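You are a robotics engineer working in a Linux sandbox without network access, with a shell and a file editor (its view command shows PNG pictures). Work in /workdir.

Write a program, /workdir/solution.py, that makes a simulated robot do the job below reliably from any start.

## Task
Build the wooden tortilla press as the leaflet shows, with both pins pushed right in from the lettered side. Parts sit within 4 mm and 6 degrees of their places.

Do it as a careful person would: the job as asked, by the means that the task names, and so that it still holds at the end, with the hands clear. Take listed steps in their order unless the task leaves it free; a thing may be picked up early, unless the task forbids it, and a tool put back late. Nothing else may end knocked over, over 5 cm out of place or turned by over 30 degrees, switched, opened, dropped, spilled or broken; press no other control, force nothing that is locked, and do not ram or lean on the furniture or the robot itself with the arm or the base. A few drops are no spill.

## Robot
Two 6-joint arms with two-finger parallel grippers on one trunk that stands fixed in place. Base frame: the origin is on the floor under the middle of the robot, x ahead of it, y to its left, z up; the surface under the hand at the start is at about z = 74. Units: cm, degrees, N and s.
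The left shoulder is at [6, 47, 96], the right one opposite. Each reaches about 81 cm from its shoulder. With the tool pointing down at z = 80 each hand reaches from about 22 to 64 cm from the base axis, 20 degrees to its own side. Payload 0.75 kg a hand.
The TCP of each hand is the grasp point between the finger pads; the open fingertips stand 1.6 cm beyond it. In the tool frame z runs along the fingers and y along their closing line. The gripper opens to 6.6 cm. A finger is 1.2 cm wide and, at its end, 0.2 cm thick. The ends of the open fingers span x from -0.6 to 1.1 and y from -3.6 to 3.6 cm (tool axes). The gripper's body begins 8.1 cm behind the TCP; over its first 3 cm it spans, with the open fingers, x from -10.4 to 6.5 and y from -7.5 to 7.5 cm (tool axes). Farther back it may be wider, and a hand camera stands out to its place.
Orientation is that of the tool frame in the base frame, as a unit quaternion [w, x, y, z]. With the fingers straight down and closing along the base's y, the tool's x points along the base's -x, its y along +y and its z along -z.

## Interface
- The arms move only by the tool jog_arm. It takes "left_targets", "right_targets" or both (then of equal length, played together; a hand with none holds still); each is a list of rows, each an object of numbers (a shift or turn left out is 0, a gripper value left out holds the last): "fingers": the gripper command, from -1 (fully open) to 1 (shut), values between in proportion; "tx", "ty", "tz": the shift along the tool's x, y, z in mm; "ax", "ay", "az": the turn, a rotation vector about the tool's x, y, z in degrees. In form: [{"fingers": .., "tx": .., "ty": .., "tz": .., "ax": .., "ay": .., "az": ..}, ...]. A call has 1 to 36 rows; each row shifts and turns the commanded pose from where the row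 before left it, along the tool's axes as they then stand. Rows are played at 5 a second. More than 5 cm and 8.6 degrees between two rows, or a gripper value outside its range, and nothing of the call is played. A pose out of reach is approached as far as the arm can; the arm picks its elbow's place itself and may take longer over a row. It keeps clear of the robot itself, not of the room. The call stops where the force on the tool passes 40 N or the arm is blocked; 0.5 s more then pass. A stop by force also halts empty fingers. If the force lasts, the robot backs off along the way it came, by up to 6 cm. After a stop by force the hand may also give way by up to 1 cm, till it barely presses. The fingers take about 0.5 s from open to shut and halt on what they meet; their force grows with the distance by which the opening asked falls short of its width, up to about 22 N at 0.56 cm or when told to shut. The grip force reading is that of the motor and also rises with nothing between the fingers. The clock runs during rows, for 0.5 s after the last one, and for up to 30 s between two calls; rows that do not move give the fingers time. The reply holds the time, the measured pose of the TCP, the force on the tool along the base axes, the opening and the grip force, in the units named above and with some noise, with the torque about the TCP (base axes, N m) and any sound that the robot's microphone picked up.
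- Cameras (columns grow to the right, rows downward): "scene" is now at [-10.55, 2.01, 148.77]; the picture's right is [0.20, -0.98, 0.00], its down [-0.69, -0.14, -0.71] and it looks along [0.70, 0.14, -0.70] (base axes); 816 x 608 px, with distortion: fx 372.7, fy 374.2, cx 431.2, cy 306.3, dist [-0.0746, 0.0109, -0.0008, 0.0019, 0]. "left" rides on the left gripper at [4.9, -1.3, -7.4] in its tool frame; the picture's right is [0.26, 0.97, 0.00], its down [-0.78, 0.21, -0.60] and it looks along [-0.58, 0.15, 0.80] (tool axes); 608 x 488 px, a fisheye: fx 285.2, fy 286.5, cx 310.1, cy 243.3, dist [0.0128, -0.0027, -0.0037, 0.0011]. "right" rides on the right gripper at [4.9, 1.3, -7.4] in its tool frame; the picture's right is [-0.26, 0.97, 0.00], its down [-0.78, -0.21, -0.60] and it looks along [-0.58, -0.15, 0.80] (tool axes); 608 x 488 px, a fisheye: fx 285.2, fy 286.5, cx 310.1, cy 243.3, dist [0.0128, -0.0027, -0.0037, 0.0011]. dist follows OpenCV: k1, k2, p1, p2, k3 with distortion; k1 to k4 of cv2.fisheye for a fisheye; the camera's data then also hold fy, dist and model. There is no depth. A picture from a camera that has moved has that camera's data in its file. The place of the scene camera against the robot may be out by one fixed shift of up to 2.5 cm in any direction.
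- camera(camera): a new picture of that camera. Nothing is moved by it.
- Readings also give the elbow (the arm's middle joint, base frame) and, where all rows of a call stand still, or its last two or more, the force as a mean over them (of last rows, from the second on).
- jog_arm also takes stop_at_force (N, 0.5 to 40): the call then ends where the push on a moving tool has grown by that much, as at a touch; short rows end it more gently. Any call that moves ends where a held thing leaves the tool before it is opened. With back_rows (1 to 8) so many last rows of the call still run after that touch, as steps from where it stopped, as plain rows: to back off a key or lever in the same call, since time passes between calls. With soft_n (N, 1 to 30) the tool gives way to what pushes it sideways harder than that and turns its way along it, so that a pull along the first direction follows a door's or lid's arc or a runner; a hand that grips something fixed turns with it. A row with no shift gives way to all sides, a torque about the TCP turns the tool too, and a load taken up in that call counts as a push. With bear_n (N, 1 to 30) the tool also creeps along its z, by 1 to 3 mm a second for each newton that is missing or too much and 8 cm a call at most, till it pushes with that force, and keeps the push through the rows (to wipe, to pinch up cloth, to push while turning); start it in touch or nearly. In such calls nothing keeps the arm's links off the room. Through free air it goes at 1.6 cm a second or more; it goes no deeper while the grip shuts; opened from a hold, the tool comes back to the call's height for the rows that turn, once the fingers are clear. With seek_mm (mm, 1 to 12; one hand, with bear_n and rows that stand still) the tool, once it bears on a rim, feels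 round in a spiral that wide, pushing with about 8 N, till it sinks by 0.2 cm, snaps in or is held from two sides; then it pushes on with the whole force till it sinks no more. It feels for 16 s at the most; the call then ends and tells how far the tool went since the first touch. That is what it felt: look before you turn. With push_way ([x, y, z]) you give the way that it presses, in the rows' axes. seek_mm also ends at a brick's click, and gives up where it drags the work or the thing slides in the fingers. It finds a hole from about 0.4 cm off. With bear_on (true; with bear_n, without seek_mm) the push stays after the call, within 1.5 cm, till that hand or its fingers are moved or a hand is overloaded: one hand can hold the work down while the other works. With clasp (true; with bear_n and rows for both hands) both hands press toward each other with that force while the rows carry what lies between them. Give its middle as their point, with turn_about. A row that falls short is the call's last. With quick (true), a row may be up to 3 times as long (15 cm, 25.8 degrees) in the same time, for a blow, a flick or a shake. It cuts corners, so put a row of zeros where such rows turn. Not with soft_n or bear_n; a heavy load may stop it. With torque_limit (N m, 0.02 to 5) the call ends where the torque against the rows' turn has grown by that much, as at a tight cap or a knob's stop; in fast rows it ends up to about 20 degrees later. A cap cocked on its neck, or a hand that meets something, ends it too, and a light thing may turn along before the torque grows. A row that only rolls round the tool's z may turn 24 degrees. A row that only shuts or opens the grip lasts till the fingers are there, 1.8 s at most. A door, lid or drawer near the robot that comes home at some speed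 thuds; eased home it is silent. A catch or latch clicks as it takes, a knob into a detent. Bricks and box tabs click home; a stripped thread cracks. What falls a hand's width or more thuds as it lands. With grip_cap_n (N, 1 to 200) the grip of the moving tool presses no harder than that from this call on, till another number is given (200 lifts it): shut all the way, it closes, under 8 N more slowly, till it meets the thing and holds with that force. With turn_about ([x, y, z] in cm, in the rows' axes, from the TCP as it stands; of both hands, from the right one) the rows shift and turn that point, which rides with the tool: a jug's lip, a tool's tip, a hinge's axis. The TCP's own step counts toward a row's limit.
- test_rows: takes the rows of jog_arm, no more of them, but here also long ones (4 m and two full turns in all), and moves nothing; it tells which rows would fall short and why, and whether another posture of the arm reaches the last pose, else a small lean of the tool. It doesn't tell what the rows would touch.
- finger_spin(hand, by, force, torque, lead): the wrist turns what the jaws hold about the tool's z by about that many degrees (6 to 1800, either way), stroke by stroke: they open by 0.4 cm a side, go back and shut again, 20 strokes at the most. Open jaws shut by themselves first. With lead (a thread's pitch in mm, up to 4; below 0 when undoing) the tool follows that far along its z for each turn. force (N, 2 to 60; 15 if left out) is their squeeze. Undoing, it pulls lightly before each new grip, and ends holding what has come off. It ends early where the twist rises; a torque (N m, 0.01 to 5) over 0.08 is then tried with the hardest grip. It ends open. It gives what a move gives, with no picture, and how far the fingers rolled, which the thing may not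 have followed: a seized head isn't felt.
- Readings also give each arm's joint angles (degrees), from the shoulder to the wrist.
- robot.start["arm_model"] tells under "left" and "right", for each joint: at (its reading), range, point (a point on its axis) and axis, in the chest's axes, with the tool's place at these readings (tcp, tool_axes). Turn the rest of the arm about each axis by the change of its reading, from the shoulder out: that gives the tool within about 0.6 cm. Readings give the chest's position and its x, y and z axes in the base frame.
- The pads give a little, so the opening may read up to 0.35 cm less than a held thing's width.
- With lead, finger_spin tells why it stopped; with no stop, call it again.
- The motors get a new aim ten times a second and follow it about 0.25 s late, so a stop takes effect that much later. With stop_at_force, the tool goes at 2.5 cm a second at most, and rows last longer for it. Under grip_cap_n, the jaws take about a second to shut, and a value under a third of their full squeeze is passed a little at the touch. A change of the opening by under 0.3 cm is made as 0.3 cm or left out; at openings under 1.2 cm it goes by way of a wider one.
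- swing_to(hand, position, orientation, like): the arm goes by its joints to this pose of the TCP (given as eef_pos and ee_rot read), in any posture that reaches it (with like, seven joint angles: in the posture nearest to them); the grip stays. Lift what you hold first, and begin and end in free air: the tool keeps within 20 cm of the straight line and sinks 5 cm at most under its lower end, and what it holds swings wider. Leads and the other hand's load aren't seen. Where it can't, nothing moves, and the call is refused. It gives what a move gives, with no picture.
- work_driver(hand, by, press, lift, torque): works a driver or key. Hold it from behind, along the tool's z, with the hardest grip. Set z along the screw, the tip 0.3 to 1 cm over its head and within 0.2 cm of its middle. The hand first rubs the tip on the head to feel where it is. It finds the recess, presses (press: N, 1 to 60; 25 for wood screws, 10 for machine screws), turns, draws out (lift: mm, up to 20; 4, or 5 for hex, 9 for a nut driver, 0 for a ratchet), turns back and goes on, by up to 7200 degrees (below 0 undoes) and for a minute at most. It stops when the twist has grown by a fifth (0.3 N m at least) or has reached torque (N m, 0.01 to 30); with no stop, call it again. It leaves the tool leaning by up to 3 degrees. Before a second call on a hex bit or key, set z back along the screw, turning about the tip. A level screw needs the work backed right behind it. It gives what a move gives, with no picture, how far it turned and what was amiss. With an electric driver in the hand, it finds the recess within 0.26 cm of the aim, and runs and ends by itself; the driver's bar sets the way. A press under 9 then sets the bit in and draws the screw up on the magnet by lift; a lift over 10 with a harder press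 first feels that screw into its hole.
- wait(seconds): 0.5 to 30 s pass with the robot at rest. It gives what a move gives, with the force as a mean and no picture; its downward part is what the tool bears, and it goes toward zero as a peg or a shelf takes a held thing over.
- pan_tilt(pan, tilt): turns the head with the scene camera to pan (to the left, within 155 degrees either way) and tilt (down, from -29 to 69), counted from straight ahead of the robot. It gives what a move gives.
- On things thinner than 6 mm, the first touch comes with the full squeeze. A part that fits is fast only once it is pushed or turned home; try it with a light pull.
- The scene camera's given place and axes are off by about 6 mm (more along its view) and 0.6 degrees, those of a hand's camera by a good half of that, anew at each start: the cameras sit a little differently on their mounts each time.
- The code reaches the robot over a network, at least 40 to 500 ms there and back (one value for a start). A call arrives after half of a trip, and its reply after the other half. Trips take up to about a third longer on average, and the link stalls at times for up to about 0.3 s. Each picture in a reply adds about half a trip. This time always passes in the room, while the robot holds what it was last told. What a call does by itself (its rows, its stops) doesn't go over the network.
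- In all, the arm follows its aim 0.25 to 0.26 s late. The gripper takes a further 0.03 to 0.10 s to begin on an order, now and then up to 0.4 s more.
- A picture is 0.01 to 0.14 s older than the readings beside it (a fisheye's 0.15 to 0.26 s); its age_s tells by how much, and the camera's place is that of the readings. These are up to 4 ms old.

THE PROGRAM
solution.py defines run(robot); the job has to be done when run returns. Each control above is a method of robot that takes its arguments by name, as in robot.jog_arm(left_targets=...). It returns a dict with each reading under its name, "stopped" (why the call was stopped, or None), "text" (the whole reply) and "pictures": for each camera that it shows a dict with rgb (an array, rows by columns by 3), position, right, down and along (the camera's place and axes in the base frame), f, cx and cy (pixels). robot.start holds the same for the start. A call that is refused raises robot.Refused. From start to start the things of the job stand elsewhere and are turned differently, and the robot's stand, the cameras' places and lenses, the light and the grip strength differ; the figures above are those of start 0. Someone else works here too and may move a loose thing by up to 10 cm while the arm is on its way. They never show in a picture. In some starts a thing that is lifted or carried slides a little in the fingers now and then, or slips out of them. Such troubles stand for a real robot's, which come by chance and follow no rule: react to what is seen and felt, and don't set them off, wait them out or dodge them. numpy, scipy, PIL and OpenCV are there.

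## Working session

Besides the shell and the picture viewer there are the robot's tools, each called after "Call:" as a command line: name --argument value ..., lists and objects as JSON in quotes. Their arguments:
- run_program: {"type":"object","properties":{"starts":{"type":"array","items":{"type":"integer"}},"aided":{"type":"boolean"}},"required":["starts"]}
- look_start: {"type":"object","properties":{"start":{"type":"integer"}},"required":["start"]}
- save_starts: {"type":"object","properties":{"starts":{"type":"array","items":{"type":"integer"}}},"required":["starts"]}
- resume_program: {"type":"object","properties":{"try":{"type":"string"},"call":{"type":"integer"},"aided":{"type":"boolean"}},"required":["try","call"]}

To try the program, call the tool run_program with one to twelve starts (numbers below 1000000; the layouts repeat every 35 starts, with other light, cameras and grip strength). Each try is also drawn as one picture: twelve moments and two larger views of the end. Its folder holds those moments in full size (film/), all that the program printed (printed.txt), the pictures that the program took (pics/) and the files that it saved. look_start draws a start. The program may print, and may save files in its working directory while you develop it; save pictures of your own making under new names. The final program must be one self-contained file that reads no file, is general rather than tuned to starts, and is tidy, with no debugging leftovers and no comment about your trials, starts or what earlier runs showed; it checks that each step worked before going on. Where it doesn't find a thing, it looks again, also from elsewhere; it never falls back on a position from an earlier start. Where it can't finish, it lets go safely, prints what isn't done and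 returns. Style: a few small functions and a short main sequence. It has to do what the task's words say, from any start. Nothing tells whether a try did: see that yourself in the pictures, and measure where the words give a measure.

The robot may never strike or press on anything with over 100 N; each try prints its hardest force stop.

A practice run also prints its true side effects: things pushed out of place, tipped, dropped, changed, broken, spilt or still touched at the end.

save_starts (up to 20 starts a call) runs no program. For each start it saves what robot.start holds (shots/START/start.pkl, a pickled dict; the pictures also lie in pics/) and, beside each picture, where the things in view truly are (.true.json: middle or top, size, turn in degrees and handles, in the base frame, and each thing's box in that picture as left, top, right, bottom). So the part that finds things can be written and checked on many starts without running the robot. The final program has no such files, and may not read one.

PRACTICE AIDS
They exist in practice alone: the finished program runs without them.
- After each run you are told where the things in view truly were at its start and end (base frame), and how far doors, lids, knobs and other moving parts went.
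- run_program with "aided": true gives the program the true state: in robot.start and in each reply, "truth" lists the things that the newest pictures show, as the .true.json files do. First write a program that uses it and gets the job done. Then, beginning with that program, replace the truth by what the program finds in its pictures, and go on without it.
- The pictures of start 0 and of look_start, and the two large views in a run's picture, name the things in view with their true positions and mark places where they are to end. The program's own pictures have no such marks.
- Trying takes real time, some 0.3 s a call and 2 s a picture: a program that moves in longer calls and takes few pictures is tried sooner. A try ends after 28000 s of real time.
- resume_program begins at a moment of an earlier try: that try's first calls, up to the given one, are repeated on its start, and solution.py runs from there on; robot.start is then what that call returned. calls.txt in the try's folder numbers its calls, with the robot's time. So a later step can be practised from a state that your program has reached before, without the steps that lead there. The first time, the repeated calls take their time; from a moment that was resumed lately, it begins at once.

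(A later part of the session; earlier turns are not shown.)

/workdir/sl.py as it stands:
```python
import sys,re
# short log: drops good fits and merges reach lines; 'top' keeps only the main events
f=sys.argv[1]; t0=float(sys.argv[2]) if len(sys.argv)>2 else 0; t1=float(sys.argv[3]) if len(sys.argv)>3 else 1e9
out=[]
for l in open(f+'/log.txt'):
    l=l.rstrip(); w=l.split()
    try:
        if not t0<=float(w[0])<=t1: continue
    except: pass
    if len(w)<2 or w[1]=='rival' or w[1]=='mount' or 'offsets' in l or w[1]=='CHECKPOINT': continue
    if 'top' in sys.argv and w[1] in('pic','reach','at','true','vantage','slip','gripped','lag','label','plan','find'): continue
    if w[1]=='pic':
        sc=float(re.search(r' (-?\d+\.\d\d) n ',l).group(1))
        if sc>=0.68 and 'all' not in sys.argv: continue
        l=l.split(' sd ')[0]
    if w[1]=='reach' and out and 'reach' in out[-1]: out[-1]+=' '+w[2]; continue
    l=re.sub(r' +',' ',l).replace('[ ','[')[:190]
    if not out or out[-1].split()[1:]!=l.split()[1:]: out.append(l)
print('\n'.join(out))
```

Call:
run_program --starts '[115,116,117,118,119,120,121,122,123,124,125,126]' --aided true

```text
start 115: the program ran to its end; ended at 1102 s after 667 calls; force stops 0; side effects: none; picture: runs/032_start115/film.png
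truly, at the start (base frame, cm): wooden press base middle [56.1, -3.2, 75.4], turned 166.0 degrees; short wooden post middle [43.7, 19.9, 77.6], turned -175.0 degrees; short wooden post middle [42.3, 27.7, 77.6], turned 39.0 degrees; tall wooden post middle [52.4, -20.4, 79.0], turned 130.0 degrees; tall wooden post middle [33.8, -16.4, 79.0], turned 0.0 degrees; wooden press plate middle [61.6, 24.5, 76.6], turned -117.0 degrees; wooden press lever middle [65.2, -35.9, 75.3], turned 95.0 degrees; wooden pin middle [52.3, -30.1, 76.2], turned -108.0 degrees; wooden pin middle [50.4, -36.2, 76.2], turned -108.0 degrees; pin rest middle [51.5, -33.3, 75.0], turned -108.0 degrees
truly, at the end (base frame, cm): wooden press base middle [43.3, 4.1, 75.4], turned -79.0 degrees; short wooden post middle [44.5, 14.3, 78.8], turned 101.0 degrees; short wooden post middle [38.3, 13.1, 78.8], turned 101.0 degrees; tall wooden post middle [42.0, -6.2, 80.2], turned 101.0 degrees; tall wooden post middle [48.4, -5.0, 80.3], turned -79.0 degrees; wooden press plate middle [43.0, 5.8, 79.4], turned -79.0 degrees; wooden press lever middle [42.8, 5.5, 83.3], turned -77.0 degrees; wooden pin middle [40.8, 13.6, 80.4], turned -79.0 degrees; wooden pin middle [44.5, -5.7, 83.3], turned -79.0 degrees; pin rest middle [51.4, -33.3, 75.0], turned -108.0 degrees
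the plate lies otherwise than it seemed
The press is built.

start 116: the program ran to its end; ended at 1412 s after 767 calls; force stops 0; side effects: none; picture: runs/032_start116/film.png
truly, at the start (base frame, cm): wooden press base middle [46.6, 4.8, 75.4], turned 176.0 degrees; short wooden post middle [40.3, 35.1, 77.6], turned 51.0 degrees; short wooden post middle [35.8, 42.9, 77.6], turned -61.0 degrees; tall wooden post middle [49.0, -9.7, 79.0], turned 93.0 degrees; tall wooden post middle [53.7, -16.5, 79.0], turned -137.0 degrees; wooden press plate middle [61.8, 32.4, 76.6], turned 68.0 degrees; wooden press lever middle [66.2, -23.3, 75.3], turned 96.0 degrees; wooden pin middle [42.3, -19.2, 76.2], turned -101.0 degrees; wooden pin middle [41.1, -25.5, 76.2], turned -101.0 degrees; pin rest middle [41.8, -22.5, 75.0], turned -101.0 degrees
truly, at the end (base frame, cm): wooden press base middle [40.7, 5.2, 75.4], turned -94.0 degrees; short wooden post middle [38.3, 15.3, 78.8], turned 86.0 degrees; short wooden post middle [44.6, 14.8, 78.9], turned -95.0 degrees; tall wooden post middle [43.3, -4.8, 80.3], turned -94.0 degrees; tall wooden post middle [36.8, -4.4, 80.2], turned -94.0 degrees; wooden press plate middle [40.9, 7.0, 79.4], turned -95.0 degrees; wooden press lever middle [40.7, 6.8, 83.3], turned -92.0 degrees; wooden pin middle [39.4, -4.6, 83.3], turned -94.0 degrees; wooden pin middle [40.8, 15.1, 80.5], turned -94.0 degrees; husk tamale middle [43.0, -83.8, 76.8], turned -90.0 degrees
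tall post 1 sticks
The press is built.

start 117: the program ran to its end; ended at 1256 s after 795 calls; force stops 0; side effects: none; picture: runs/032_start117/film.png
truly, at the start (base frame, cm): wooden press base middle [41.7, 8.0, 75.4], turned -99.0 degrees; short wooden post middle [61.1, 11.3, 77.6], turned 172.0 degrees; short wooden post middle [35.9, 40.8, 77.6], turned -67.0 degrees; tall wooden post middle [34.5, -10.0, 79.0], turned 80.0 degrees; tall wooden post middle [52.8, -33.4, 79.0], turned -58.0 degrees; wooden press plate middle [66.7, 36.7, 76.6], turned -87.0 degrees; wooden press lever middle [69.7, -38.1, 75.3], turned 91.0 degrees; wooden pin middle [44.7, -13.8, 76.2], turned -90.0 degrees; wooden pin middle [44.8, -20.2, 76.2], turned -90.0 degrees; pin rest middle [44.9, -17.0, 75.0], turned -90.0 degrees
truly, at the end (base frame, cm): wooden press base middle [41.9, 7.8, 75.4], turned -84.0 degrees; short wooden post middle [37.9, 17.4, 78.8], turned 95.0 degrees; short wooden post middle [44.2, 17.9, 78.8], turned -85.0 degrees; tall wooden post middle [46.2, -1.6, 80.3], turned 96.0 degrees; tall wooden post middle [39.8, -2.3, 80.2], turned -84.0 degrees; wooden press plate middle [41.8, 9.6, 79.4], turned -85.0 degrees; wooden press lever middle [41.6, 9.4, 83.3], turned -82.0 degrees; wooden pin middle [40.4, 17.6, 80.4], turned -85.0 degrees; wooden pin middle [42.3, -2.0, 83.3], turned -84.0 degrees; husk tamale middle [43.0, -83.8, 76.8], turned -90.0 degrees
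pin 2 does not go in
The press is built.

start 118: the program ran to its end; ended at 1403 s after 754 calls; force stops 1, the hardest at 40 N; side effects: none; picture: runs/032_start118/film.png
truly, at the start (base frame, cm): wooden press base middle [45.3, -2.8, 75.4], turned 96.0 degrees; short wooden post middle [37.7, 30.4, 77.6], turned 53.0 degrees; short wooden post middle [36.8, 20.4, 77.6], turned -144.0 degrees; tall wooden post middle [37.6, -22.7, 79.0], turned -18.0 degrees; tall wooden post middle [58.1, -26.9, 79.0], turned -159.0 degrees; wooden press plate middle [53.8, 26.4, 76.6], turned 20.0 degrees; wooden press lever middle [76.4, -37.4, 75.3], turned 146.0 degrees; wooden pin middle [46.6, -35.3, 76.2], turned -113.0 degrees; wooden pin middle [44.1, -41.2, 76.2], turned -113.0 degrees; pin rest middle [45.5, -38.4, 75.0], turned -113.0 degrees
truly, at the end (base frame, cm): wooden press base middle [43.8, 3.7, 75.4], turned -53.0 degrees; short wooden post middle [40.3, 13.5, 78.8], turned 126.0 degrees; short wooden post middle [35.3, 9.7, 78.8], turned -53.0 degrees; tall wooden post middle [52.4, -2.1, 80.3], turned -53.0 degrees; tall wooden post middle [47.3, -6.0, 80.2], turned -53.0 degrees; wooden press plate middle [42.7, 5.0, 79.4], turned -54.0 degrees; wooden press lever middle [42.9, 5.0, 83.3], turned -52.0 degrees; wooden pin middle [37.3, 11.2, 80.4], turned -53.0 degrees; wooden pin middle [49.3, -4.5, 83.3], turned -53.0 degrees; pin rest middle [45.5, -38.4, 75.0], turned -113.0 degrees
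the right arm was stopped: stopped in row 12 (right hand): the force on the tool passed its limit at 40 N (the readings are from after the stop); the commanded pose is now the measured one
the left arm was stopped: stopped in row 7 (left hand): the held thing left the tool; the commanded pose is now the measured one
the lever is not where it was
The press is built.

start 119: the program ran to its end; ended at 1034 s after 646 calls; force stops 0; side effects: none; picture: runs/032_start119/film.png
truly, at the start (base frame, cm): wooden press base middle [40.0, 20.6, 75.4], turned -106.0 degrees; short wooden post middle [25.3, 42.6, 77.6], turned 118.0 degrees; short wooden post middle [57.8, 26.9, 77.6], turned -115.0 degrees; tall wooden post middle [25.1, 22.3, 79.0], turned 176.0 degrees; tall wooden post middle [33.8, -3.8, 79.0], turned -167.0 degrees; wooden press plate middle [50.4, 55.1, 76.6], turned 168.0 degrees; wooden press lever middle [57.1, 9.4, 75.3], turned -88.0 degrees; wooden pin middle [46.9, -6.0, 76.2], turned -72.0 degrees; wooden pin middle [48.9, -12.1, 76.2], turned -72.0 degrees; tortilla press leaflet middle [75.9, 27.2, 87.3], turned -95.0 degrees; pin rest middle [48.1, -9.0, 75.0], turned -72.0 degrees
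truly, at the end (base frame, cm): wooden press base middle [40.4, 14.4, 75.4], turned -109.0 degrees; short wooden post middle [40.6, 24.7, 78.8], turned 72.0 degrees; short wooden post middle [46.6, 22.6, 78.9], turned 71.0 degrees; tall wooden post middle [40.4, 3.9, 80.3], turned 72.0 degrees; tall wooden post middle [34.3, 5.9, 80.2], turned -108.0 degrees; wooden press plate middle [41.1, 15.8, 79.4], turned -109.0 degrees; wooden press lever middle [40.8, 15.7, 83.3], turned -107.0 degrees; wooden pin middle [43.0, 23.8, 80.5], turned -108.0 degrees; wooden pin middle [36.7, 5.1, 83.3], turned -108.0 degrees; husk tamale middle [33.0, -63.8, 76.8], turned -90.0 degrees; husk tamale middle [33.0, -71.6, 76.8], turned -90.0 degrees; husk tamale middle [47.8, -67.7, 76.8], turned -90.0 degrees; husk tamale middle [33.0, -79.4, 76.8], turned -90.0 degrees; tamale board middle [40.5, -75.5, 74.6], turned -90.0 degrees; husk tamale middle [47.8, -75.5, 76.8], turned -90.0 degrees; husk tamale middle [33.0, -87.2, 76.8], turned -90.0 degrees
The press is built.

start 120: the program ran to its end; ended at 1152 s after 662 calls; force stops 0; side effects: none; picture: runs/032_start120/film.png
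truly, at the start (base frame, cm): wooden press base middle [52.0, 12.2, 75.4], turned 155.0 degrees; short wooden post middle [43.9, 30.9, 77.6], turned -72.0 degrees; short wooden post middle [35.8, 40.6, 77.6], turned -178.0 degrees; tall wooden post middle [38.0, -24.6, 79.0], turned -133.0 degrees; tall wooden post middle [32.4, -18.1, 79.0], turned 152.0 degrees; wooden press plate middle [51.9, 48.1, 76.6], turned -15.0 degrees; wooden press lever middle [46.7, -7.1, 75.3], turned -2.0 degrees; wooden pin middle [52.1, -15.6, 76.2], turned -110.0 degrees; wooden pin middle [50.0, -21.6, 76.2], turned -110.0 degrees; pin rest middle [51.2, -18.7, 75.0], turned -110.0 degrees
truly, at the end (base frame, cm): wooden press base middle [42.4, 6.5, 75.4], turned -85.0 degrees; short wooden post middle [38.5, 16.1, 78.8], turned 95.0 degrees; short wooden post middle [44.8, 16.6, 78.9], turned 94.0 degrees; tall wooden post middle [46.5, -3.0, 80.3], turned -85.0 degrees; tall wooden post middle [40.0, -3.5, 80.2], turned -85.0 degrees; wooden press plate middle [42.3, 8.2, 79.4], turned -86.0 degrees; wooden press lever middle [42.2, 8.1, 83.3], turned -84.0 degrees; wooden pin middle [42.5, -3.3, 83.3], turned -86.0 degrees; wooden pin middle [41.0, 16.3, 80.4], turned -86.0 degrees; husk tamale middle [38.0, -78.8, 76.8], turned -90.0 degrees; husk tamale middle [38.0, -86.6, 76.8], turned -90.0 degrees
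The press is built.

start 121: the program ran to its end; ended at 1132 s after 685 calls; force stops 0; side effects: none; picture: runs/032_start121/film.png
truly, at the start (base frame, cm): wooden press base middle [35.2, 1.9, 75.4], turned -82.0 degrees; short wooden post middle [39.8, 38.2, 77.6], turned 149.0 degrees; short wooden post middle [47.6, 20.1, 77.6], turned 95.0 degrees; tall wooden post middle [57.7, 0.9, 79.0], turned -88.0 degrees; tall wooden post middle [48.6, -12.1, 79.0], turned -8.0 degrees; wooden press plate middle [55.8, 47.4, 76.6], turned -112.0 degrees; wooden press lever middle [68.1, -32.9, 75.3], turned 96.0 degrees; wooden pin middle [48.3, -19.8, 76.2], turned -108.0 degrees; wooden pin middle [46.3, -25.8, 76.2], turned -108.0 degrees; pin rest middle [47.4, -22.9, 75.0], turned -108.0 degrees
truly, at the end (base frame, cm): wooden press base middle [43.4, 5.5, 75.4], turned -75.0 degrees; short wooden post middle [43.8, 15.8, 78.8], turned 105.0 degrees; short wooden post middle [37.8, 14.1, 78.8], turned -75.0 degrees; tall wooden post middle [43.0, -4.8, 80.2], turned -75.0 degrees; tall wooden post middle [49.2, -3.1, 80.3], turned 106.0 degrees; wooden press plate middle [42.8, 7.1, 79.4], turned -76.0 degrees; wooden press lever middle [42.9, 7.0, 83.3], turned -73.0 degrees; wooden pin middle [45.4, -4.1, 83.3], turned -75.0 degrees; wooden pin middle [40.2, 14.8, 80.4], turned -75.0 degrees; husk tamale middle [38.0, -78.8, 76.8], turned -90.0 degrees; husk tamale middle [38.0, -86.6, 76.8], turned -90.0 degrees
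the right arm was stopped: stopped in row 7 (right hand): the held thing left the tool; the commanded pose is now the measured one
The press is built.

start 122: the program ran to its end; ended at 1063 s after 554 calls; force stops 0; side effects: none; picture: runs/032_start122/film.png
truly, at the start (base frame, cm): wooden press base middle [55.4, 4.1, 75.4], turned -32.0 degrees; short wooden post middle [35.8, 2.5, 77.6], turned 25.0 degrees; short wooden post middle [44.2, 30.1, 77.6], turned -180.0 degrees; tall wooden post middle [38.0, -20.3, 79.0], turned -33.0 degrees; tall wooden post middle [52.1, -19.4, 79.0], turned 3.0 degrees; wooden press plate middle [60.7, 31.1, 76.6], turned 4.0 degrees; wooden press lever middle [66.0, -38.4, 75.3], turned 97.0 degrees; wooden pin middle [45.9, -34.8, 76.2], turned -84.0 degrees; wooden pin middle [46.6, -41.2, 76.2], turned -84.0 degrees; pin rest middle [46.4, -38.1, 75.0], turned -84.0 degrees
truly, at the end (base frame, cm): wooden press base middle [42.2, 2.7, 75.4], turned -89.0 degrees; short wooden post middle [38.9, 12.5, 78.8], turned 91.0 degrees; short wooden post middle [45.2, 12.6, 78.8], turned 91.0 degrees; tall wooden post middle [45.6, -7.1, 80.3], turned 91.0 degrees; tall wooden post middle [39.2, -7.2, 80.2], turned 91.0 degrees; wooden press plate middle [42.2, 4.3, 79.4], turned -89.0 degrees; wooden press lever middle [42.2, 4.3, 83.3], turned -88.0 degrees; wooden pin middle [41.4, 12.5, 80.4], turned -89.0 degrees; wooden pin middle [41.7, -7.1, 83.3], turned -89.0 degrees; pin rest middle [46.4, -38.1, 75.0], turned -84.0 degrees
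The press is built.

start 123: the program ran to its end; ended at 1085 s after 618 calls; force stops 0; side effects: none; picture: runs/032_start123/film.png
truly, at the start (base frame, cm): wooden press base middle [54.3, 7.8, 75.4], turned 170.0 degrees; short wooden post middle [42.1, 23.7, 77.6], turned 178.0 degrees; short wooden post middle [59.1, 49.1, 77.6], turned 135.0 degrees; tall wooden post middle [41.6, -7.7, 79.0], turned -69.0 degrees; tall wooden post middle [58.9, -8.3, 79.0], turned 45.0 degrees; wooden press plate middle [68.7, 33.6, 76.6], turned 179.0 degrees; wooden press lever middle [65.2, -34.9, 75.3], turned -170.0 degrees; wooden pin middle [51.0, -17.2, 76.2], turned -89.0 degrees; wooden pin middle [51.1, -23.6, 76.2], turned -89.0 degrees; pin rest middle [51.2, -20.5, 75.0], turned -89.0 degrees
truly, at the end (base frame, cm): wooden press base middle [40.2, 6.2, 75.4], turned -86.0 degrees; short wooden post middle [42.7, 16.2, 78.8], turned 94.0 degrees; short wooden post middle [36.4, 15.8, 78.8], turned -86.0 degrees; tall wooden post middle [44.3, -3.3, 80.3], turned 94.0 degrees; tall wooden post middle [37.8, -3.9, 80.2], turned 94.0 degrees; wooden press plate middle [40.1, 7.9, 79.4], turned -86.0 degrees; wooden press lever middle [39.9, 7.7, 83.3], turned -83.0 degrees; wooden pin middle [40.3, -3.7, 83.3], turned -85.0 degrees; wooden pin middle [38.9, 16.0, 80.4], turned -86.0 degrees; husk tamale middle [48.0, -78.8, 76.8], turned -90.0 degrees
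The press is built.

start 124: the program ran to its end; ended at 1233 s after 689 calls; force stops 0; side effects: none; picture: runs/032_start124/film.png
truly, at the start (base frame, cm): wooden press base middle [49.6, -3.7, 75.4], turned -97.0 degrees; short wooden post middle [41.3, 21.4, 77.6], turned 135.0 degrees; short wooden post middle [49.1, 19.1, 77.6], turned -24.0 degrees; tall wooden post middle [34.6, -1.7, 79.0], turned 171.0 degrees; tall wooden post middle [33.3, -12.7, 79.0], turned -24.0 degrees; wooden press plate middle [45.8, 39.3, 76.6], turned 93.0 degrees; wooden press lever middle [70.3, -22.4, 75.3], turned 103.0 degrees; wooden pin middle [48.2, -22.1, 76.2], turned -67.0 degrees; wooden pin middle [50.8, -28.0, 76.2], turned -67.0 degrees; pin rest middle [49.7, -25.1, 75.0], turned -67.0 degrees
truly, at the end (base frame, cm): wooden press base middle [42.7, 3.1, 75.4], turned -78.0 degrees; short wooden post middle [43.6, 13.5, 78.8], turned 101.0 degrees; short wooden post middle [37.5, 12.2, 78.8], turned -78.0 degrees; tall wooden post middle [48.0, -5.8, 80.3], turned -78.0 degrees; tall wooden post middle [41.6, -7.1, 80.2], turned -78.0 degrees; wooden press plate middle [42.2, 4.9, 79.4], turned -79.0 degrees; wooden press lever middle [42.4, 4.7, 83.3], turned -77.0 degrees; wooden pin middle [40.0, 12.7, 80.4], turned -78.0 degrees; wooden pin middle [44.1, -6.6, 83.3], turned -78.0 degrees; husk tamale middle [38.0, -83.8, 76.8], turned -90.0 degrees
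The press is built.

start 125: the program ran to its end; ended at 1012 s after 607 calls; force stops 0; side effects: none; picture: runs/032_start125/film.png
truly, at the start (base frame, cm): wooden press base middle [47.4, 6.2, 75.4], turned -3.0 degrees; short wooden post middle [31.0, 3.4, 77.6], turned 68.0 degrees; short wooden post middle [30.5, 23.4, 77.6], turned -24.0 degrees; tall wooden post middle [58.4, -16.8, 79.0], turned -50.0 degrees; tall wooden post middle [57.3, -7.7, 79.0], turned -86.0 degrees; wooden press plate middle [46.5, 38.6, 76.6], turned 23.0 degrees; wooden press lever middle [48.3, -34.4, 75.3], turned 6.0 degrees; wooden pin middle [46.6, -13.7, 76.2], turned -89.0 degrees; wooden pin middle [46.8, -20.1, 76.2], turned -89.0 degrees; pin rest middle [46.9, -17.0, 75.0], turned -89.0 degrees
truly, at the end (base frame, cm): wooden press base middle [43.0, 9.1, 75.4], turned -73.0 degrees; short wooden post middle [37.1, 17.5, 78.8], turned -73.0 degrees; short wooden post middle [43.1, 19.4, 78.8], turned -73.0 degrees; tall wooden post middle [42.8, -1.3, 80.2], turned -73.0 degrees; tall wooden post middle [49.0, 0.5, 80.3], turned -73.0 degrees; wooden press plate middle [42.5, 10.7, 79.4], turned -73.0 degrees; wooden press lever middle [42.6, 10.5, 83.3], turned -72.0 degrees; wooden pin middle [39.5, 18.3, 80.4], turned -73.0 degrees; wooden pin middle [45.2, -0.6, 83.3], turned -74.0 degrees; husk tamale middle [38.0, -78.8, 76.8], turned -90.0 degrees; husk tamale middle [38.0, -86.6, 76.8], turned -90.0 degrees
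the right arm was stopped: stopped in row 7 (right hand): the held thing left the tool; the commanded pose is now the measured one
The press is built.

start 126: the program ran to its end; ended at 1222 s after 775 calls; force stops 0; side effects: none; picture: runs/032_start126/film.png
truly, at the start (base frame, cm): wooden press base middle [46.3, 5.9, 75.4], turned 32.0 degrees; short wooden post middle [65.1, 13.4, 77.6], turned 127.0 degrees; short wooden post middle [44.7, 28.8, 77.6], turned -80.0 degrees; tall wooden post middle [41.0, -12.3, 79.0], turned -134.0 degrees; tall wooden post middle [59.5, -13.5, 79.0], turned 81.0 degrees; wooden press plate middle [62.1, 36.0, 76.6], turned -165.0 degrees; wooden press lever middle [68.1, -19.7, 75.3], turned 97.0 degrees; wooden pin middle [42.5, -21.1, 76.2], turned -100.0 degrees; wooden pin middle [41.4, -27.5, 76.2], turned -100.0 degrees; pin rest middle [42.1, -24.4, 75.0], turned -100.0 degrees
truly, at the end (base frame, cm): wooden press base middle [40.3, 4.1, 75.4], turned -89.0 degrees; short wooden post middle [37.1, 13.9, 78.8], turned -89.0 degrees; short wooden post middle [43.4, 14.0, 78.8], turned -89.0 degrees; tall wooden post middle [43.8, -5.7, 80.3], turned -89.0 degrees; tall wooden post middle [37.4, -5.8, 80.2], turned 91.0 degrees; wooden press plate middle [40.4, 5.9, 79.4], turned -89.0 degrees; wooden press lever middle [40.5, 5.6, 83.3], turned -88.0 degrees; wooden pin middle [39.9, -5.8, 83.3], turned -89.0 degrees; wooden pin middle [39.6, 13.9, 80.4], turned -89.0 degrees; husk tamale middle [43.0, -83.8, 76.8], turned -90.0 degrees; pin rest middle [42.1, -24.5, 75.0], turned -100.0 degrees
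the plate is not where it was
The press is built.
```

```bash
cd /workdir; ls runs/032_start115 | head -20; for r in runs/032_*; do echo "== $r"; grep -A1 INSPECT $r/log.txt | tail -2 | cut -c1-520; grep -E "TROUBLE|CAUGHT|poke" $r/log.txt | cut -c1-110; done
```

```text
calls.txt
d
film
film.png
log.txt
pics
printed.txt
solution.py
== runs/032_start115
1095.1 INSPECT short1 0.26 short2 0.15 tall1 0.57 tall2 0.30 plate 0.16 pin1 0.26 lever 0.40 pin2 0.33
1095.1     true sh -9.78 3.12 4.80 (e -0.08 0.05 -0.03) y0 t0 | sh -9.79 -3.19 4.80 (e -0.06 0.06 0.02) y0 t0 | ta 9.91 3.27 6.30 (e -0.07 0.10 -0.01) y0 t2 | ta 9.86 -3.24 6.20 (e 0.03 0.12 0.11) y0 t0 | pl -1.73 0.03 5.40 (e 0.05 0.01 -0.05) y0 t0 | pi -9.80 -0.64 6.40 (e -0.02 0.03 0.17) y0 t90 | le -1.47 -0.22 9.30 (e 0.04 0.12 -0.00) y2 t0 | pi 9.85 -0.69 9.30 (e 0.01 0.19 0.05) y0 t91
 366.3 TROUBLE the plate lies otherwise than it seemed
 605.0 poke pin 1 [ 0.04 -6.35 -0.23] ('left', array([  0.31, -12.24,   0.52]))
 637.3 poke pin 1 [-0.05 -2.71 -0.24] ('left', array([  0.44, -30.23,   0.65]))
 883.6 poke pin 2 [ 0.02 -5.95 -0.13] ('right', array([  0.41, -12.14,   0.5 ]))
 913.3 poke pin 2 [ 0.19 -5.49 -0.37] ('right', array([  0.91, -12.15,   5.  ]))
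 943.8 poke pin 2 [ 0.03 -4.03 -0.25] ('right', array([  1.33, -12.18,   8.58]))
 973.9 poke pin 2 [-0.02 -2.58 -0.09] ('right', array([  1.49, -12.27,   9.41]))
1004.3 poke lever [-0.02  0.36 -0.  ] ('left', array([ -17.07,   -0.87, -168.24]))
1039.5 poke pin 2 [ 0.02 -0.21 -0.03] ('right', array([  1.61, -12.42,  11.03]))
== runs/032_start116
1404.7 INSPECT short1 0.44 short2 0.32 tall1 0.53 tall2 0.25 plate 0.35 pin1 0.36 lever 0.30 pin2 0.17
1404.7     true sh -9.85 3.22 4.90 (e 0.01 0.10 -0.07) y-1 t1 | sh -9.91 -3.10 4.80 (e 0.01 0.03 0.03) y0 t0 | ta 9.79 3.29 6.30 (e 0.04 0.07 -0.03) y0 t2 | ta 9.85 -3.22 6.20 (e 0.05 0.06 0.09) y0 t0 | pl -1.81 0.07 5.40 (e 0.00 0.01 -0.04) y-1 t0 | pi -9.88 -0.59 6.50 (e -0.02 0.09 -0.02) y0 t90 | le -1.60 -0.11 9.30 (e 0.11 0.06 -0.00) y2 t0 | pi 9.87 -0.61 9.30 (e -0.05 0.08 0.01) y0 t91
 333.1   CAUGHT tall post 1 2.80
 358.4   CAUGHT tall post 1 0.80
 364.8   CAUGHT tall post 1 0.80
 372.4   CAUGHT tall post 1 0.80
 379.1 TROUBLE tall post 1 sticks
 439.5   CAUGHT tall post 1 2.80
 461.0   CAUGHT tall post 1 2.80
 692.0   CAUGHT plate 2.50
 757.5 poke short post 2 [-0.2   0.09 -0.01] ('left', array([-32.18, -30.61, -89.86]))
 788.2 poke short post 2 [-0.23 -0.09  0.03] ()
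 788.2 poke short post 2 [-0.23 -0.09  0.03] ()
 788.2 poke short post 2 [-0.23 -0.09  0.03] ()
 844.9   CAUGHT pin 1 8.30
 851.3   CAUGHT pin 1 8.30
 866.9   CAUGHT pin 1 8.30
 905.0 poke pin 1 [-0.28 -6.39 -0.63] ('left', array([ -0.18, -12.25,  -3.79]))
 940.3 poke pin 1 [-0.15 -2.84 -0.3 ] ('left', array([ -0.16, -12.26,  -3.65]))
1130.8   CAUGHT lever 2.30
1253.8 poke pin 2 [-0.02 -5.97 -0.13] ('left', array([ -0.11, -12.32,  -3.97]))
1291.6 poke pin 2 [ 0.02 -2.67 -0.08] ('right', array([ -0.08, -12.4 ,  -3.72]))
1326.5 poke lever [-0.01  0.48 -0.  ] ('left', array([ 17.66,  -1.17, 175.2 ]))
== runs/032_start117
1243.1 INSPECT short1 0.51 short2 0.73 tall1 0.55 tall2 0.29 plate 0.61 pin1 0.70 lever 0.37 pin2 0.37
1243.1     true sh -9.80 3.34 4.80 (e -0.11 -0.06 -0.06) y-1 t0 | sh -9.97 -2.97 4.80 (e -0.09 -0.04 -0.01) y-1 t0 | ta 9.80 3.29 6.30 (e 0.04 0.07 -0.03) y0 t2 | ta 9.83 -3.14 6.20 (e -0.00 0.11 0.06) y0 t0 | pl -1.80 0.09 5.40 (e -0.04 0.08 -0.10) y-1 t0 | pi -9.90 -0.47 6.40 (e -0.10 0.04 0.02) y-1 t90 | le -1.62 -0.13 9.30 (e 0.02 0.03 -0.00) y2 t0 | pi 9.79 -0.63 9.30 (e -0.05 0.16 0.03) y0 t91
 313.2 poke tall post 2 [ 0.22 -0.03  0.04] ('right', array([ 16.46, -15.3 ,  93.97]))
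 484.9   CAUGHT plate 2.50
 601.8 poke pin 1 [-0.19 -6.05 -0.18] ('left', array([  0.62, -12.19,   5.13]))
 635.2 poke pin 1 [-0.15 -2.45 -0.1 ] ('left', array([ 25.48, -10.87,   2.57]))
 883.1   CAUGHT pin 2 8.30
 895.7   CAUGHT pin 2 8.30
 914.6   CAUGHT pin 2 8.30
 922.3   CAUGHT pin 2 8.30
 938.6   CAUGHT pin 2 8.30
 947.4   CAUGHT pin 2 8.30
 966.9   CAUGHT pin 2 8.30
 972.8 TROUBLE pin 2 does not go in
 995.6 poke lever [-0.31  0.27  0.04] ('left', array([ -8.56, -10.25, -84.9 ]))
1020.5 poke lever [0.36 0.22 0.04] ('right', array([ 22.43,  23.71, -82.55]))
1048.7 poke lever [0.3  0.32 0.01] ('left', array([ -17.5 ,   -0.92, -173.73]))
1145.9 poke pin 2 [ 0.04 -5.69 -0.02] ('right', array([  0.37, -12.41,   4.8 ]))
1177.8 poke pin 2 [-0.05 -2.42 -0.07] ('right', array([  0.54, -12.48,   5.1 ]))
1248.3 poke short post 2 [-0.26  0.14 -0.06] ()
1248.3 poke short post 2 [-0.26  0.14 -0.06] ()
1248.3 poke short post 2 [-0.26  0.14 -0.06] ()
1248.3 poke short post 2 [-0.26  0.14 -0.06] ()
== runs/032_start118
1394.6 INSPECT short1 0.36 short2 0.52 tall1 0.69 tall2 0.36 plate 0.19 pin1 0.48 lever 0.47 pin2 0.50
1394.6     true sh -9.93 3.10 4.80 (e 0.01 0.09 -0.02) y-1 t0 | sh -9.91 -3.18 4.80 (e -0.09 0.09 0.02) y0 t0 | ta 9.81 3.38 6.30 (e 0.00 0.05 -0.03) y0 t2 | ta 9.85 -3.04 6.20 (e -0.03 0.03 0.09) y0 t0 | pl -1.70 -0.10 5.40 (e -0.01 0.08 -0.04) y-1 t0 | pi -9.90 -0.68 6.40 (e -0.06 0.10 -0.00) y0 t90 | le -1.58 0.06 9.30 (e 0.06 0.12 -0.01) y1 t0 | pi 9.86 -0.54 9.30 (e -0.06 0.14 0.04) y0 t91
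 157.0 TROUBLE the right arm was stopped: stopped in row 12 (right hand): the force on the tool passed its lim
 403.0   CAUGHT tall post 2 2.80
 422.6   CAUGHT tall post 2 2.80
 438.3   CAUGHT tall post 2 2.80
 444.0   CAUGHT tall post 2 2.80
 557.4 TROUBLE the left arm was stopped: stopped in row 7 (left hand): the held thing left the tool; the comma
 653.4   CAUGHT plate 2.50
 774.4   CAUGHT pin 1 8.30
 794.6   CAUGHT pin 1 8.30
 847.2 poke pin 1 [-0.15 -5.66 -0.15] ('left', array([  1.97, -12.22,  21.22]))
 884.4 poke pin 1 [-0.14 -2.55 -0.04] ('left', array([  2.08, -12.26,  21.32]))
 987.5 TROUBLE the lever is not where it was
1152.0 poke lever [ 0.14  0.22 -0.  ] ('left', array([ -16.01,   -2.72, -157.67]))
1185.8 poke pin 2 [ 0.04 -5.7  -0.13] ('right', array([  2.61, -12.29,  21.56]))
1220.1 poke pin 2 [ 0.01 -5.22 -0.38] ('right', array([  3.18, -12.31,  26.63]))
1255.4 poke pin 2 [-0.02 -4.88 -0.33] ('right', array([  3.79, -12.3 ,  31.68]))
1291.0 poke pin 2 [ 0.02 -4.12 -0.26] ('right', array([  4.37, -12.26,  36.43]))
1325.6 poke pin 2 [-0.   -1.64 -0.1 ] ('right', array([  4.46, -12.36,  36.4 ]))
== runs/032_start119
1026.8 INSPECT short1 0.51 short2 0.24 tall1 0.67 tall2 0.71 plate 0.69 pin1 0.35 lever 0.59 pin2 0.62
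1026.8     true sh -9.77 3.19 4.90 (e -0.05 0.16 -0.06) y0 t2 | sh -9.80 -3.16 4.80 (e -0.04 0.10 0.04) y1 t0 | ta 9.93 3.42 6.30 (e 0.03 -0.05 -0.05) y1 t2 | ta 10.02 -3.00 6.20 (e 0.06 -0.10 0.04) y1 t0 | pl -1.55 0.21 5.40 (e -0.04 0.05 -0.03) y0 t0 | pi -9.73 -0.60 6.50 (e -0.14 0.10 -0.07) y1 t91 | le -1.36 -0.05 9.30 (e 0.04 0.08 -0.02) y2 t0 | pi 10.00 -0.47 9.30 (e 0.05 -0.08 0.02) y1 t91
 342.9   CAUGHT tall post 2 2.80
 359.5   CAUGHT tall post 2 0.80
 435.0   CAUGHT plate 2.50
 480.3 poke plate [0.21 0.15 0.  ] ()
 480.3 poke plate [0.21 0.15 0.  ] ()
 480.3 poke plate [0.21 0.15 0.  ] ()
 480.3 poke plate [0.21 0.15 0.  ] ()
 570.4   CAUGHT pin 1 8.30
 579.3   CAUGHT pin 1 8.30
 608.6 poke pin 1 [-0.04 -6.01 -0.09] ('left', array([ 22.95, -15.99, -20.1 ]))
 639.9 poke pin 1 [-0.02 -2.48 -0.16] ('left', array([ -1.81, -12.3 , -17.82]))
 765.7   CAUGHT lever 2.30
 818.4 poke lever [0.21 0.24 0.01] ('left', array([  2.1 ,  11.75, -18.21]))
 893.3   CAUGHT pin 2 8.30
 922.2 poke tall post 2 [0.28 0.03 0.  ] ()
 922.2 poke tall post 2 [0.28 0.03 0.  ] ()
 922.2 poke tall post 2 [0.28 0.03 0.  ] ()
 922.2 poke tall post 2 [0.28 0.03 0.  ] ()
 922.2 poke pin 2 [ 0.18 -5.78 -0.09] ('left', array([ -1.75, -12.22, -18.29]))
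 960.3 poke pin 2 [ 0.2  -2.45 -0.19] ('left', array([ -1.77, -12.27, -18.22]))
== runs/032_start120
1146.0 INSPECT short1 0.35 short2 0.33 tall1 0.62 tall2 0.21 plate 0.41 pin1 0.33 lever 0.31 pin2 0.46
1146.0     true sh -9.85 3.27 4.90 (e 0.00 -0.02 -0.14) y-1 t0 | sh -9.90 -3.05 4.80 (e 0.08 0.02 0.01) y0 t0 | ta 9.82 3.26 6.30 (e -0.05 0.14 -0.02) y0 t2 | ta 9.75 -3.26 6.20 (e 0.06 0.18 0.10) y0 t0 | pl -1.70 0.05 5.40 (e 0.11 0.06 -0.06) y-1 t0 | pi -9.88 -0.54 6.40 (e 0.11 0.06 0.05) y-1 t90 | le -1.61 -0.06 9.30 (e 0.06 0.07 0.02) y1 t0 | pi 9.77 -0.75 9.30 (e -0.10 0.29 0.00) y-1 t91
 738.2   CAUGHT pin 1 8.30
 764.5   CAUGHT pin 1 6
 788.9 poke pin 1 [-0.07 -6.1  -0.23] ('left', array([  0.95, -12.26,   4.93]))
 823.0 poke pin 1 [-0.01 -2.66 -0.1 ] ('left', array([  0.94, -12.34,   5.04]))
 907.3   CAUGHT lever 2.30
 956.2 poke lever [-0.04  0.33  0.  ] ('left', array([-0.14, 11.53,  5.19]))
1043.4 poke pin 2 [ 0.05 -5.76 -0.05] ('right', array([  0.76, -12.48,   4.58]))
1074.8 poke pin 2 [-0.06 -2.18 -0.09] ('right', array([  46.31,    2.45, -169.23]))
== runs/032_start121
1124.5 INSPECT short1 0.29 short2 0.18 tall1 0.56 tall2 0.27 plate 0.30 pin1 0.26 lever 0.29 pin2 0.26
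1124.5     true sh -9.85 3.05 4.80 (e 0.02 0.17 -0.04) y0 t0 | sh -9.76 -3.18 4.80 (e -0.07 0.09 0.01) y0 t0 | ta 9.81 3.38 6.30 (e -0.03 -0.01 0.01) y1 t2 | ta 9.85 -3.05 6.20 (e -0.04 -0.05 0.15) y0 t0 | pl -1.70 -0.17 5.40 (e 0.07 0.09 -0.06) y-1 t0 | pi -9.81 -0.68 6.40 (e -0.06 0.16 0.12) y0 t90 | le -1.58 -0.09 9.30 (e 0.04 0.16 0.01) y2 t0 | pi 9.79 -0.55 9.30 (e -0.07 0.00 0.04) y0 t91
 273.1 TROUBLE the right arm was stopped: stopped in row 7 (right hand): the held thing left the tool; the com
 583.4 poke plate [ 0.06 -0.25  0.  ] ('left', array([  20.5 ,  -35.28, -164.93]))
 616.3 poke pin 1 [-0.09 -6.27 -0.18] ('left', array([  1.03, -12.42,   8.11]))
 650.2 poke pin 1 [-0.   -2.86 -0.06] ('left', array([  1.06, -12.42,   8.06]))
 903.1 poke lever [-0.14  0.27  0.02] ('left', array([ -17.08,   -0.84, -171.37]))
 938.1 poke pin 2 [ 0.02 -5.87 -0.02] ('right', array([  1.14, -12.66,   8.03]))
 969.0 poke pin 2 [ 0.12 -5.07 -0.34] ('right', array([  1.61, -12.69,  12.18]))
1000.0 poke pin 2 [-0.02 -3.47 -0.2 ] ('right', array([  1.8 , -12.77,  13.2 ]))
1035.9 poke lever [-0.06  0.27  0.01] ('left', array([ -15.89,   -1.75, -163.46]))
1067.1 poke pin 2 [ 0.09 -0.8  -0.02] ('right', array([  2.15, -12.81,  16.22]))
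== runs/032_start122
1055.0 INSPECT short1 0.30 short2 0.30 tall1 0.56 tall2 0.16 plate 0.53 pin1 0.35 lever 0.45 pin2 0.26
1055.0     true sh -9.85 3.17 4.80 (e -0.02 0.06 -0.01) y0 t0 | sh -9.86 -3.13 4.80 (e -0.01 0.07 0.01) y0 t0 | ta 9.86 3.23 6.30 (e -0.07 0.14 -0.02) y0 t2 | ta 9.85 -3.17 6.20 (e -0.02 0.08 0.06) y0 t0 | pl -1.60 0.03 5.40 (e 0.05 0.11 -0.04) y0 t0 | pi -9.81 -0.63 6.40 (e -0.03 0.15 0.03) y0 t90 | le -1.60 0.03 9.30 (e 0.02 0.15 -0.01) y1 t0 | pi 9.79 -0.67 9.30 (e 0.04 0.16 0.05) y0 t91
 517.4 poke short post 2 [-0.21  0.09  0.02] ('left', array([-23.68, -23.2 , -89.63]))
 628.8 poke pin 1 [-0.05 -6.31 -0.2 ] ('left', array([ -0.03, -12.06,  -1.83]))
 668.6 poke pin 1 [-0.02 -2.79 -0.27] ('left', array([ -0.03, -12.07,  -1.73]))
 915.3 poke pin 2 [ 0.11 -5.88 -0.17] ('right', array([ -0.01, -12.18,  -1.73]))
 950.4 poke pin 2 [ 0.07 -4.83 -0.27] ('right', array([  0.33, -12.25,   1.24]))
 984.3 poke pin 2 [-0.   -2.01 -0.06] ('right', array([  0.37, -12.36,   1.21]))
== runs/032_start123
1078.0 INSPECT short1 0.30 short2 0.37 tall1 0.53 tall2 0.06 plate 0.32 pin1 0.39 lever 0.46 pin2 0.09
1078.0     true sh -9.80 3.19 4.80 (e -0.08 0.01 -0.02) y0 t0 | sh -9.84 -3.12 4.80 (e -0.07 0.06 -0.01) y0 t0 | ta 9.76 3.43 6.30 (e -0.02 -0.07 -0.02) y0 t2 | ta 9.91 -3.10 6.20 (e -0.13 -0.04 0.06) y0 t0 | pl -1.70 0.02 5.40 (e -0.10 0.00 -0.07) y0 t0 | pi -9.87 -0.61 6.40 (e -0.04 0.11 0.04) y0 t90 | le -1.52 -0.19 9.30 (e 0.01 0.01 -0.01) y3 t0 | pi 9.88 -0.59 9.30 (e -0.09 -0.01 0.03) y1 t91
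 548.7 poke tall post 2 [0.25 0.12 0.01] ('right', array([ 16.31, -15.48,  93.67]))
 650.1 poke pin 1 [-0.06 -5.84 -0.23] ('left', array([  0.53, -12.31,   4.52]))
 682.3 poke pin 1 [-0.02 -2.36 -0.22] ('left', array([ 25.55, -18.89,   0.34]))
 806.8   CAUGHT lever 2.30
 934.5 poke pin 2 [-0.   -6.   -0.05] ('right', array([  0.42, -12.35,   4.62]))
 971.0 poke pin 2 [ 0.03 -2.3  -0.08] ('right', array([  0.47, -12.41,   4.58]))
1003.8 poke lever [0.04 0.27 0.01] ('left', array([ -17.61,   -0.68, -174.48]))
== runs/032_start124
1225.6 INSPECT short1 0.54 short2 0.41 tall1 0.58 tall2 0.22 plate 0.31 pin1 0.32 lever 0.51 pin2 0.26
1225.6     true sh -9.99 3.04 4.80 (e 0.01 0.21 -0.02) y-1 t0 | sh -9.98 -3.19 4.80 (e 0.04 0.12 0.02) y0 t0 | ta 9.81 3.33 6.30 (e 0.00 0.05 -0.03) y0 t2 | ta 9.75 -3.20 6.20 (e 0.11 0.11 0.07) y0 t0 | pl -1.86 -0.11 5.40 (e 0.06 0.06 -0.05) y-1 t0 | pi -9.95 -0.65 6.40 (e 0.05 0.12 0.10) y0 t90 | le -1.63 0.04 9.30 (e 0.12 0.16 -0.00) y1 t0 | pi 9.78 -0.65 9.30 (e 0.06 0.13 0.03) y0 t91
 538.0   CAUGHT plate 2.50
 656.6 poke pin 1 [-0.01 -6.1  -0.21] ('left', array([  0.85, -12.33,   7.72]))
 693.1 poke pin 1 [-0.14 -2.62 -0.09] ('left', array([  0.86, -12.36,   7.81]))
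1023.7 poke lever [0.05 0.27 0.01] ('left', array([ -17.34,   -1.12, -171.25]))
1063.8 poke lever [ 0.09 -0.26  0.01] ('left', array([  0.97, -12.47,   8.01]))
1092.7 poke pin 2 [-0.03 -5.99 -0.07] ('right', array([  1.01, -12.43,   8.17]))
1127.3 poke pin 2 [ 0.06 -4.62 -0.29] ('right', array([  1.5 , -12.45,  12.4 ]))
1160.4 poke pin 2 [ 0.   -1.65 -0.06] ('right', array([  1.56, -12.53,  12.37]))
== runs/032_start125
1004.4 INSPECT short1 0.30 short2 0.30 tall1 0.44 tall2 0.18 plate 0.38 pin1 0.21 lever 0.47 pin2 0.19
1004.4     true sh -9.82 3.11 4.80 (e -0.08 0.10 0.01) y0 t0 | sh -9.76 -3.19 4.80 (e -0.11 0.13 0.02) y0 t0 | ta 9.98 3.22 6.30 (e -0.15 0.10 -0.03) y0 t1 | ta 9.89 -3.23 6.20 (e -0.05 0.14 0.08) y0 t0 | pl -1.68 -0.01 5.40 (e -0.02 0.15 -0.04) y0 t0 | pi -9.82 -0.66 6.40 (e -0.03 0.12 0.08) y0 t90 | le -1.46 0.03 9.30 (e -0.05 0.16 0.00) y1 t0 | pi 9.92 -0.73 9.30 (e -0.14 0.20 0.02) y-1 t91
 647.7 poke pin 1 [-0.25 -5.98 -0.59] ('left', array([  1.54, -12.13,  12.13]))
 684.2 poke pin 1 [-0.07 -2.17 -0.51] ('left', array([  1.58, -12.15,  12.34]))
 732.5 TROUBLE the right arm was stopped: stopped in row 7 (right hand): the held thing left the tool; the com
 873.9 poke pin 2 [ 0.12 -5.97 -0.05] ('right', array([  1.58, -12.4 ,  12.01]))
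 907.1 poke pin 2 [ 0.18 -5.06 -0.21] ('right', array([  2.08, -12.34,  16.62]))
 942.0 poke pin 2 [ 0.01 -2.05 -0.03] ('right', array([  2.1 , -12.37,  16.46]))
== runs/032_start126
1215.4 INSPECT short1 0.39 short2 0.46 tall1 0.49 tall2 0.16 plate 0.55 pin1 0.45 lever 0.49 pin2 0.20
1215.4     true sh -9.84 3.27 4.80 (e -0.00 -0.01 -0.04) y0 t0 | sh -9.85 -3.03 4.80 (e -0.10 -0.03 0.01) y0 t0 | ta 9.86 3.33 6.30 (e -0.10 0.01 -0.02) y0 t2 | ta 9.85 -3.07 6.20 (e -0.11 -0.06 0.06) y0 t0 | pl -1.80 0.13 5.40 (e 0.01 0.06 -0.05) y0 t0 | pi -9.81 -0.53 6.40 (e -0.12 0.03 0.03) y0 t90 | le -1.50 0.23 9.30 (e -0.06 -0.03 0.00) y1 t0 | pi 9.89 -0.57 9.30 (e -0.11 0.02 0.06) y0 t91
 411.2   CAUGHT tall post 2 2.80
 428.8   CAUGHT tall post 2 2.80
 476.9 TROUBLE the plate is not where it was
 591.9   CAUGHT plate 2.50
 692.0   CAUGHT pin 1 8.30
 700.2   CAUGHT pin 1 8.30
 710.8   CAUGHT pin 1 8.30
 742.1 poke pin 1 [-0.19 -6.24 -0.2 ] ('left', array([  0.21, -12.46,   1.11]))
 775.6 poke plate [-0.13  0.23  0.  ] ('left', array([ 17.22,  38.53, 173.62]))
 811.8 poke plate [-0.28  0.11  0.  ] ('left', array([-22.94, -23.67, -87.21]))
 836.7 poke pin 1 [-0.15 -2.65 -0.09] ('left', array([  0.36, -20.26,   1.18]))
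1014.8   CAUGHT lever 2.30
1095.0   CAUGHT pin 2 8.30
1123.2 poke pin 2 [-0.02 -5.62 -0.11] ('right', array([  0.37, -12.21,   1.08]))
1155.3 poke pin 2 [ 0.03 -2.3  -0.12] ('right', array([  0.41, -12.27,   1.15]))
```

```bash
cd /workdir && python3 sl.py runs/032_start118 60 200 all | cut -c1-220 | grep -v "^ *[0-9.]* *pic" | head -70
```

```text
 71.0 vantage right [36.42 -3.85 85.07 -0. -35. -0. ]
 77.7 label 1 -0.26 0.51
 77.7 vantage right [41.19 -12.13 83.46 12.04 -20.85 59.16]
 84.9 vantage right [51.03 -11.52 83.46 24.03 -13.87 118.11]
 96.3 label 1 -0.02 0.53
 96.3 plan base here inf best 1.29
 96.3 onward 3.55
 96.3 drag base right [-10.95 0. 3.4 46.59 -0. 173.87] [45.04 -3.39 95.19] [41.04 -1.39 -69.81] 14
 117.2 reach 0.11 0.27 0.12
 122.2 gripped base 3.96 3.90
 128.4 lag right [-0.36 0.04 -0.23 0.11 0.6 2.48] F [-7.4 -7.4 2.6] q [49. 66. 50. -32. 57. 93.]
 128.4 slip [-0.08 -0.01 -0.21 -2.08 -0.02 -1.29] [-0.4 -0.71 0. 0. -0. -5. ]
 138.4 lag right [-0.2 0.18 -0.28 0.31 0.39 1.53] F [-1.4 -0.6 2.6] q [50. 68. 47. -11. 35. 24.]
 138.4 slip [-0.05 0.07 -0.01 -3.8 0.35 -5.88] [-0.09 -1.41 0. -0. -0. -8.67]
 149.6 lag right [-0.08 0.02 0.46 0.42 0.24 2.22] F [-4.4 -5.3 0.1] q [52. 71. 40. 29. 47. -55.]
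 149.6 slip [-0.05 0.08 0.19 -5.56 0.46 -6.09] [0.14 -2.1 0. -0. -0. -10.09]
 153.2 lag right [-0.3 0.3 0.03 -0.05 0.16 3.01] F [-6.7 -7.7 1.5] q [53. 75. 32. 31. 56. -66.]
 153.2 slip [-0.06 0.09 0.27 -5.54 0.43 -5.84] [0.33 -1.9 0. -0. -0. -10.6 ]
 157.0 STOPPED stopped in row 12 (right hand): the force on the tool passed its limit at 40 N (the readings are from after the stop); the commanded pose is now the measured one [6.5, 10.0, -
 157.0 TROUBLE the right arm was stopped: stopped in row 12 (right hand): the force on the tool passed its limit at 40 N (the readings are from after the stop); the commanded pose is now the
 161.0 lag right [-0.22 -2.77 -1.15 0.1 0.5 0.18] F [-4.3 -5.6 -3.2] q [53. 75. 11. 29. 75. -70.]
 167.5 lag right [-2.74 0.24 0.2 2.38 -0.46 -2.7 ] F [7.3 -1.3 2.5] q [-21. -8. 101. 4. 85. -21.]
 167.5 label -1 1.86 0.44
 167.5 plan base here 2.44 best 1.86
 167.5 choose short post 1 0.00 left [37.69 29.91 74. ] [0.4 0. 6.2 0. -0. 0. ] [-9.4 3.15 7.4 0. -0. 0. ]
 191.2 reach 0.12 0.08
 194.8 gripped short post 2.12 2.20
```

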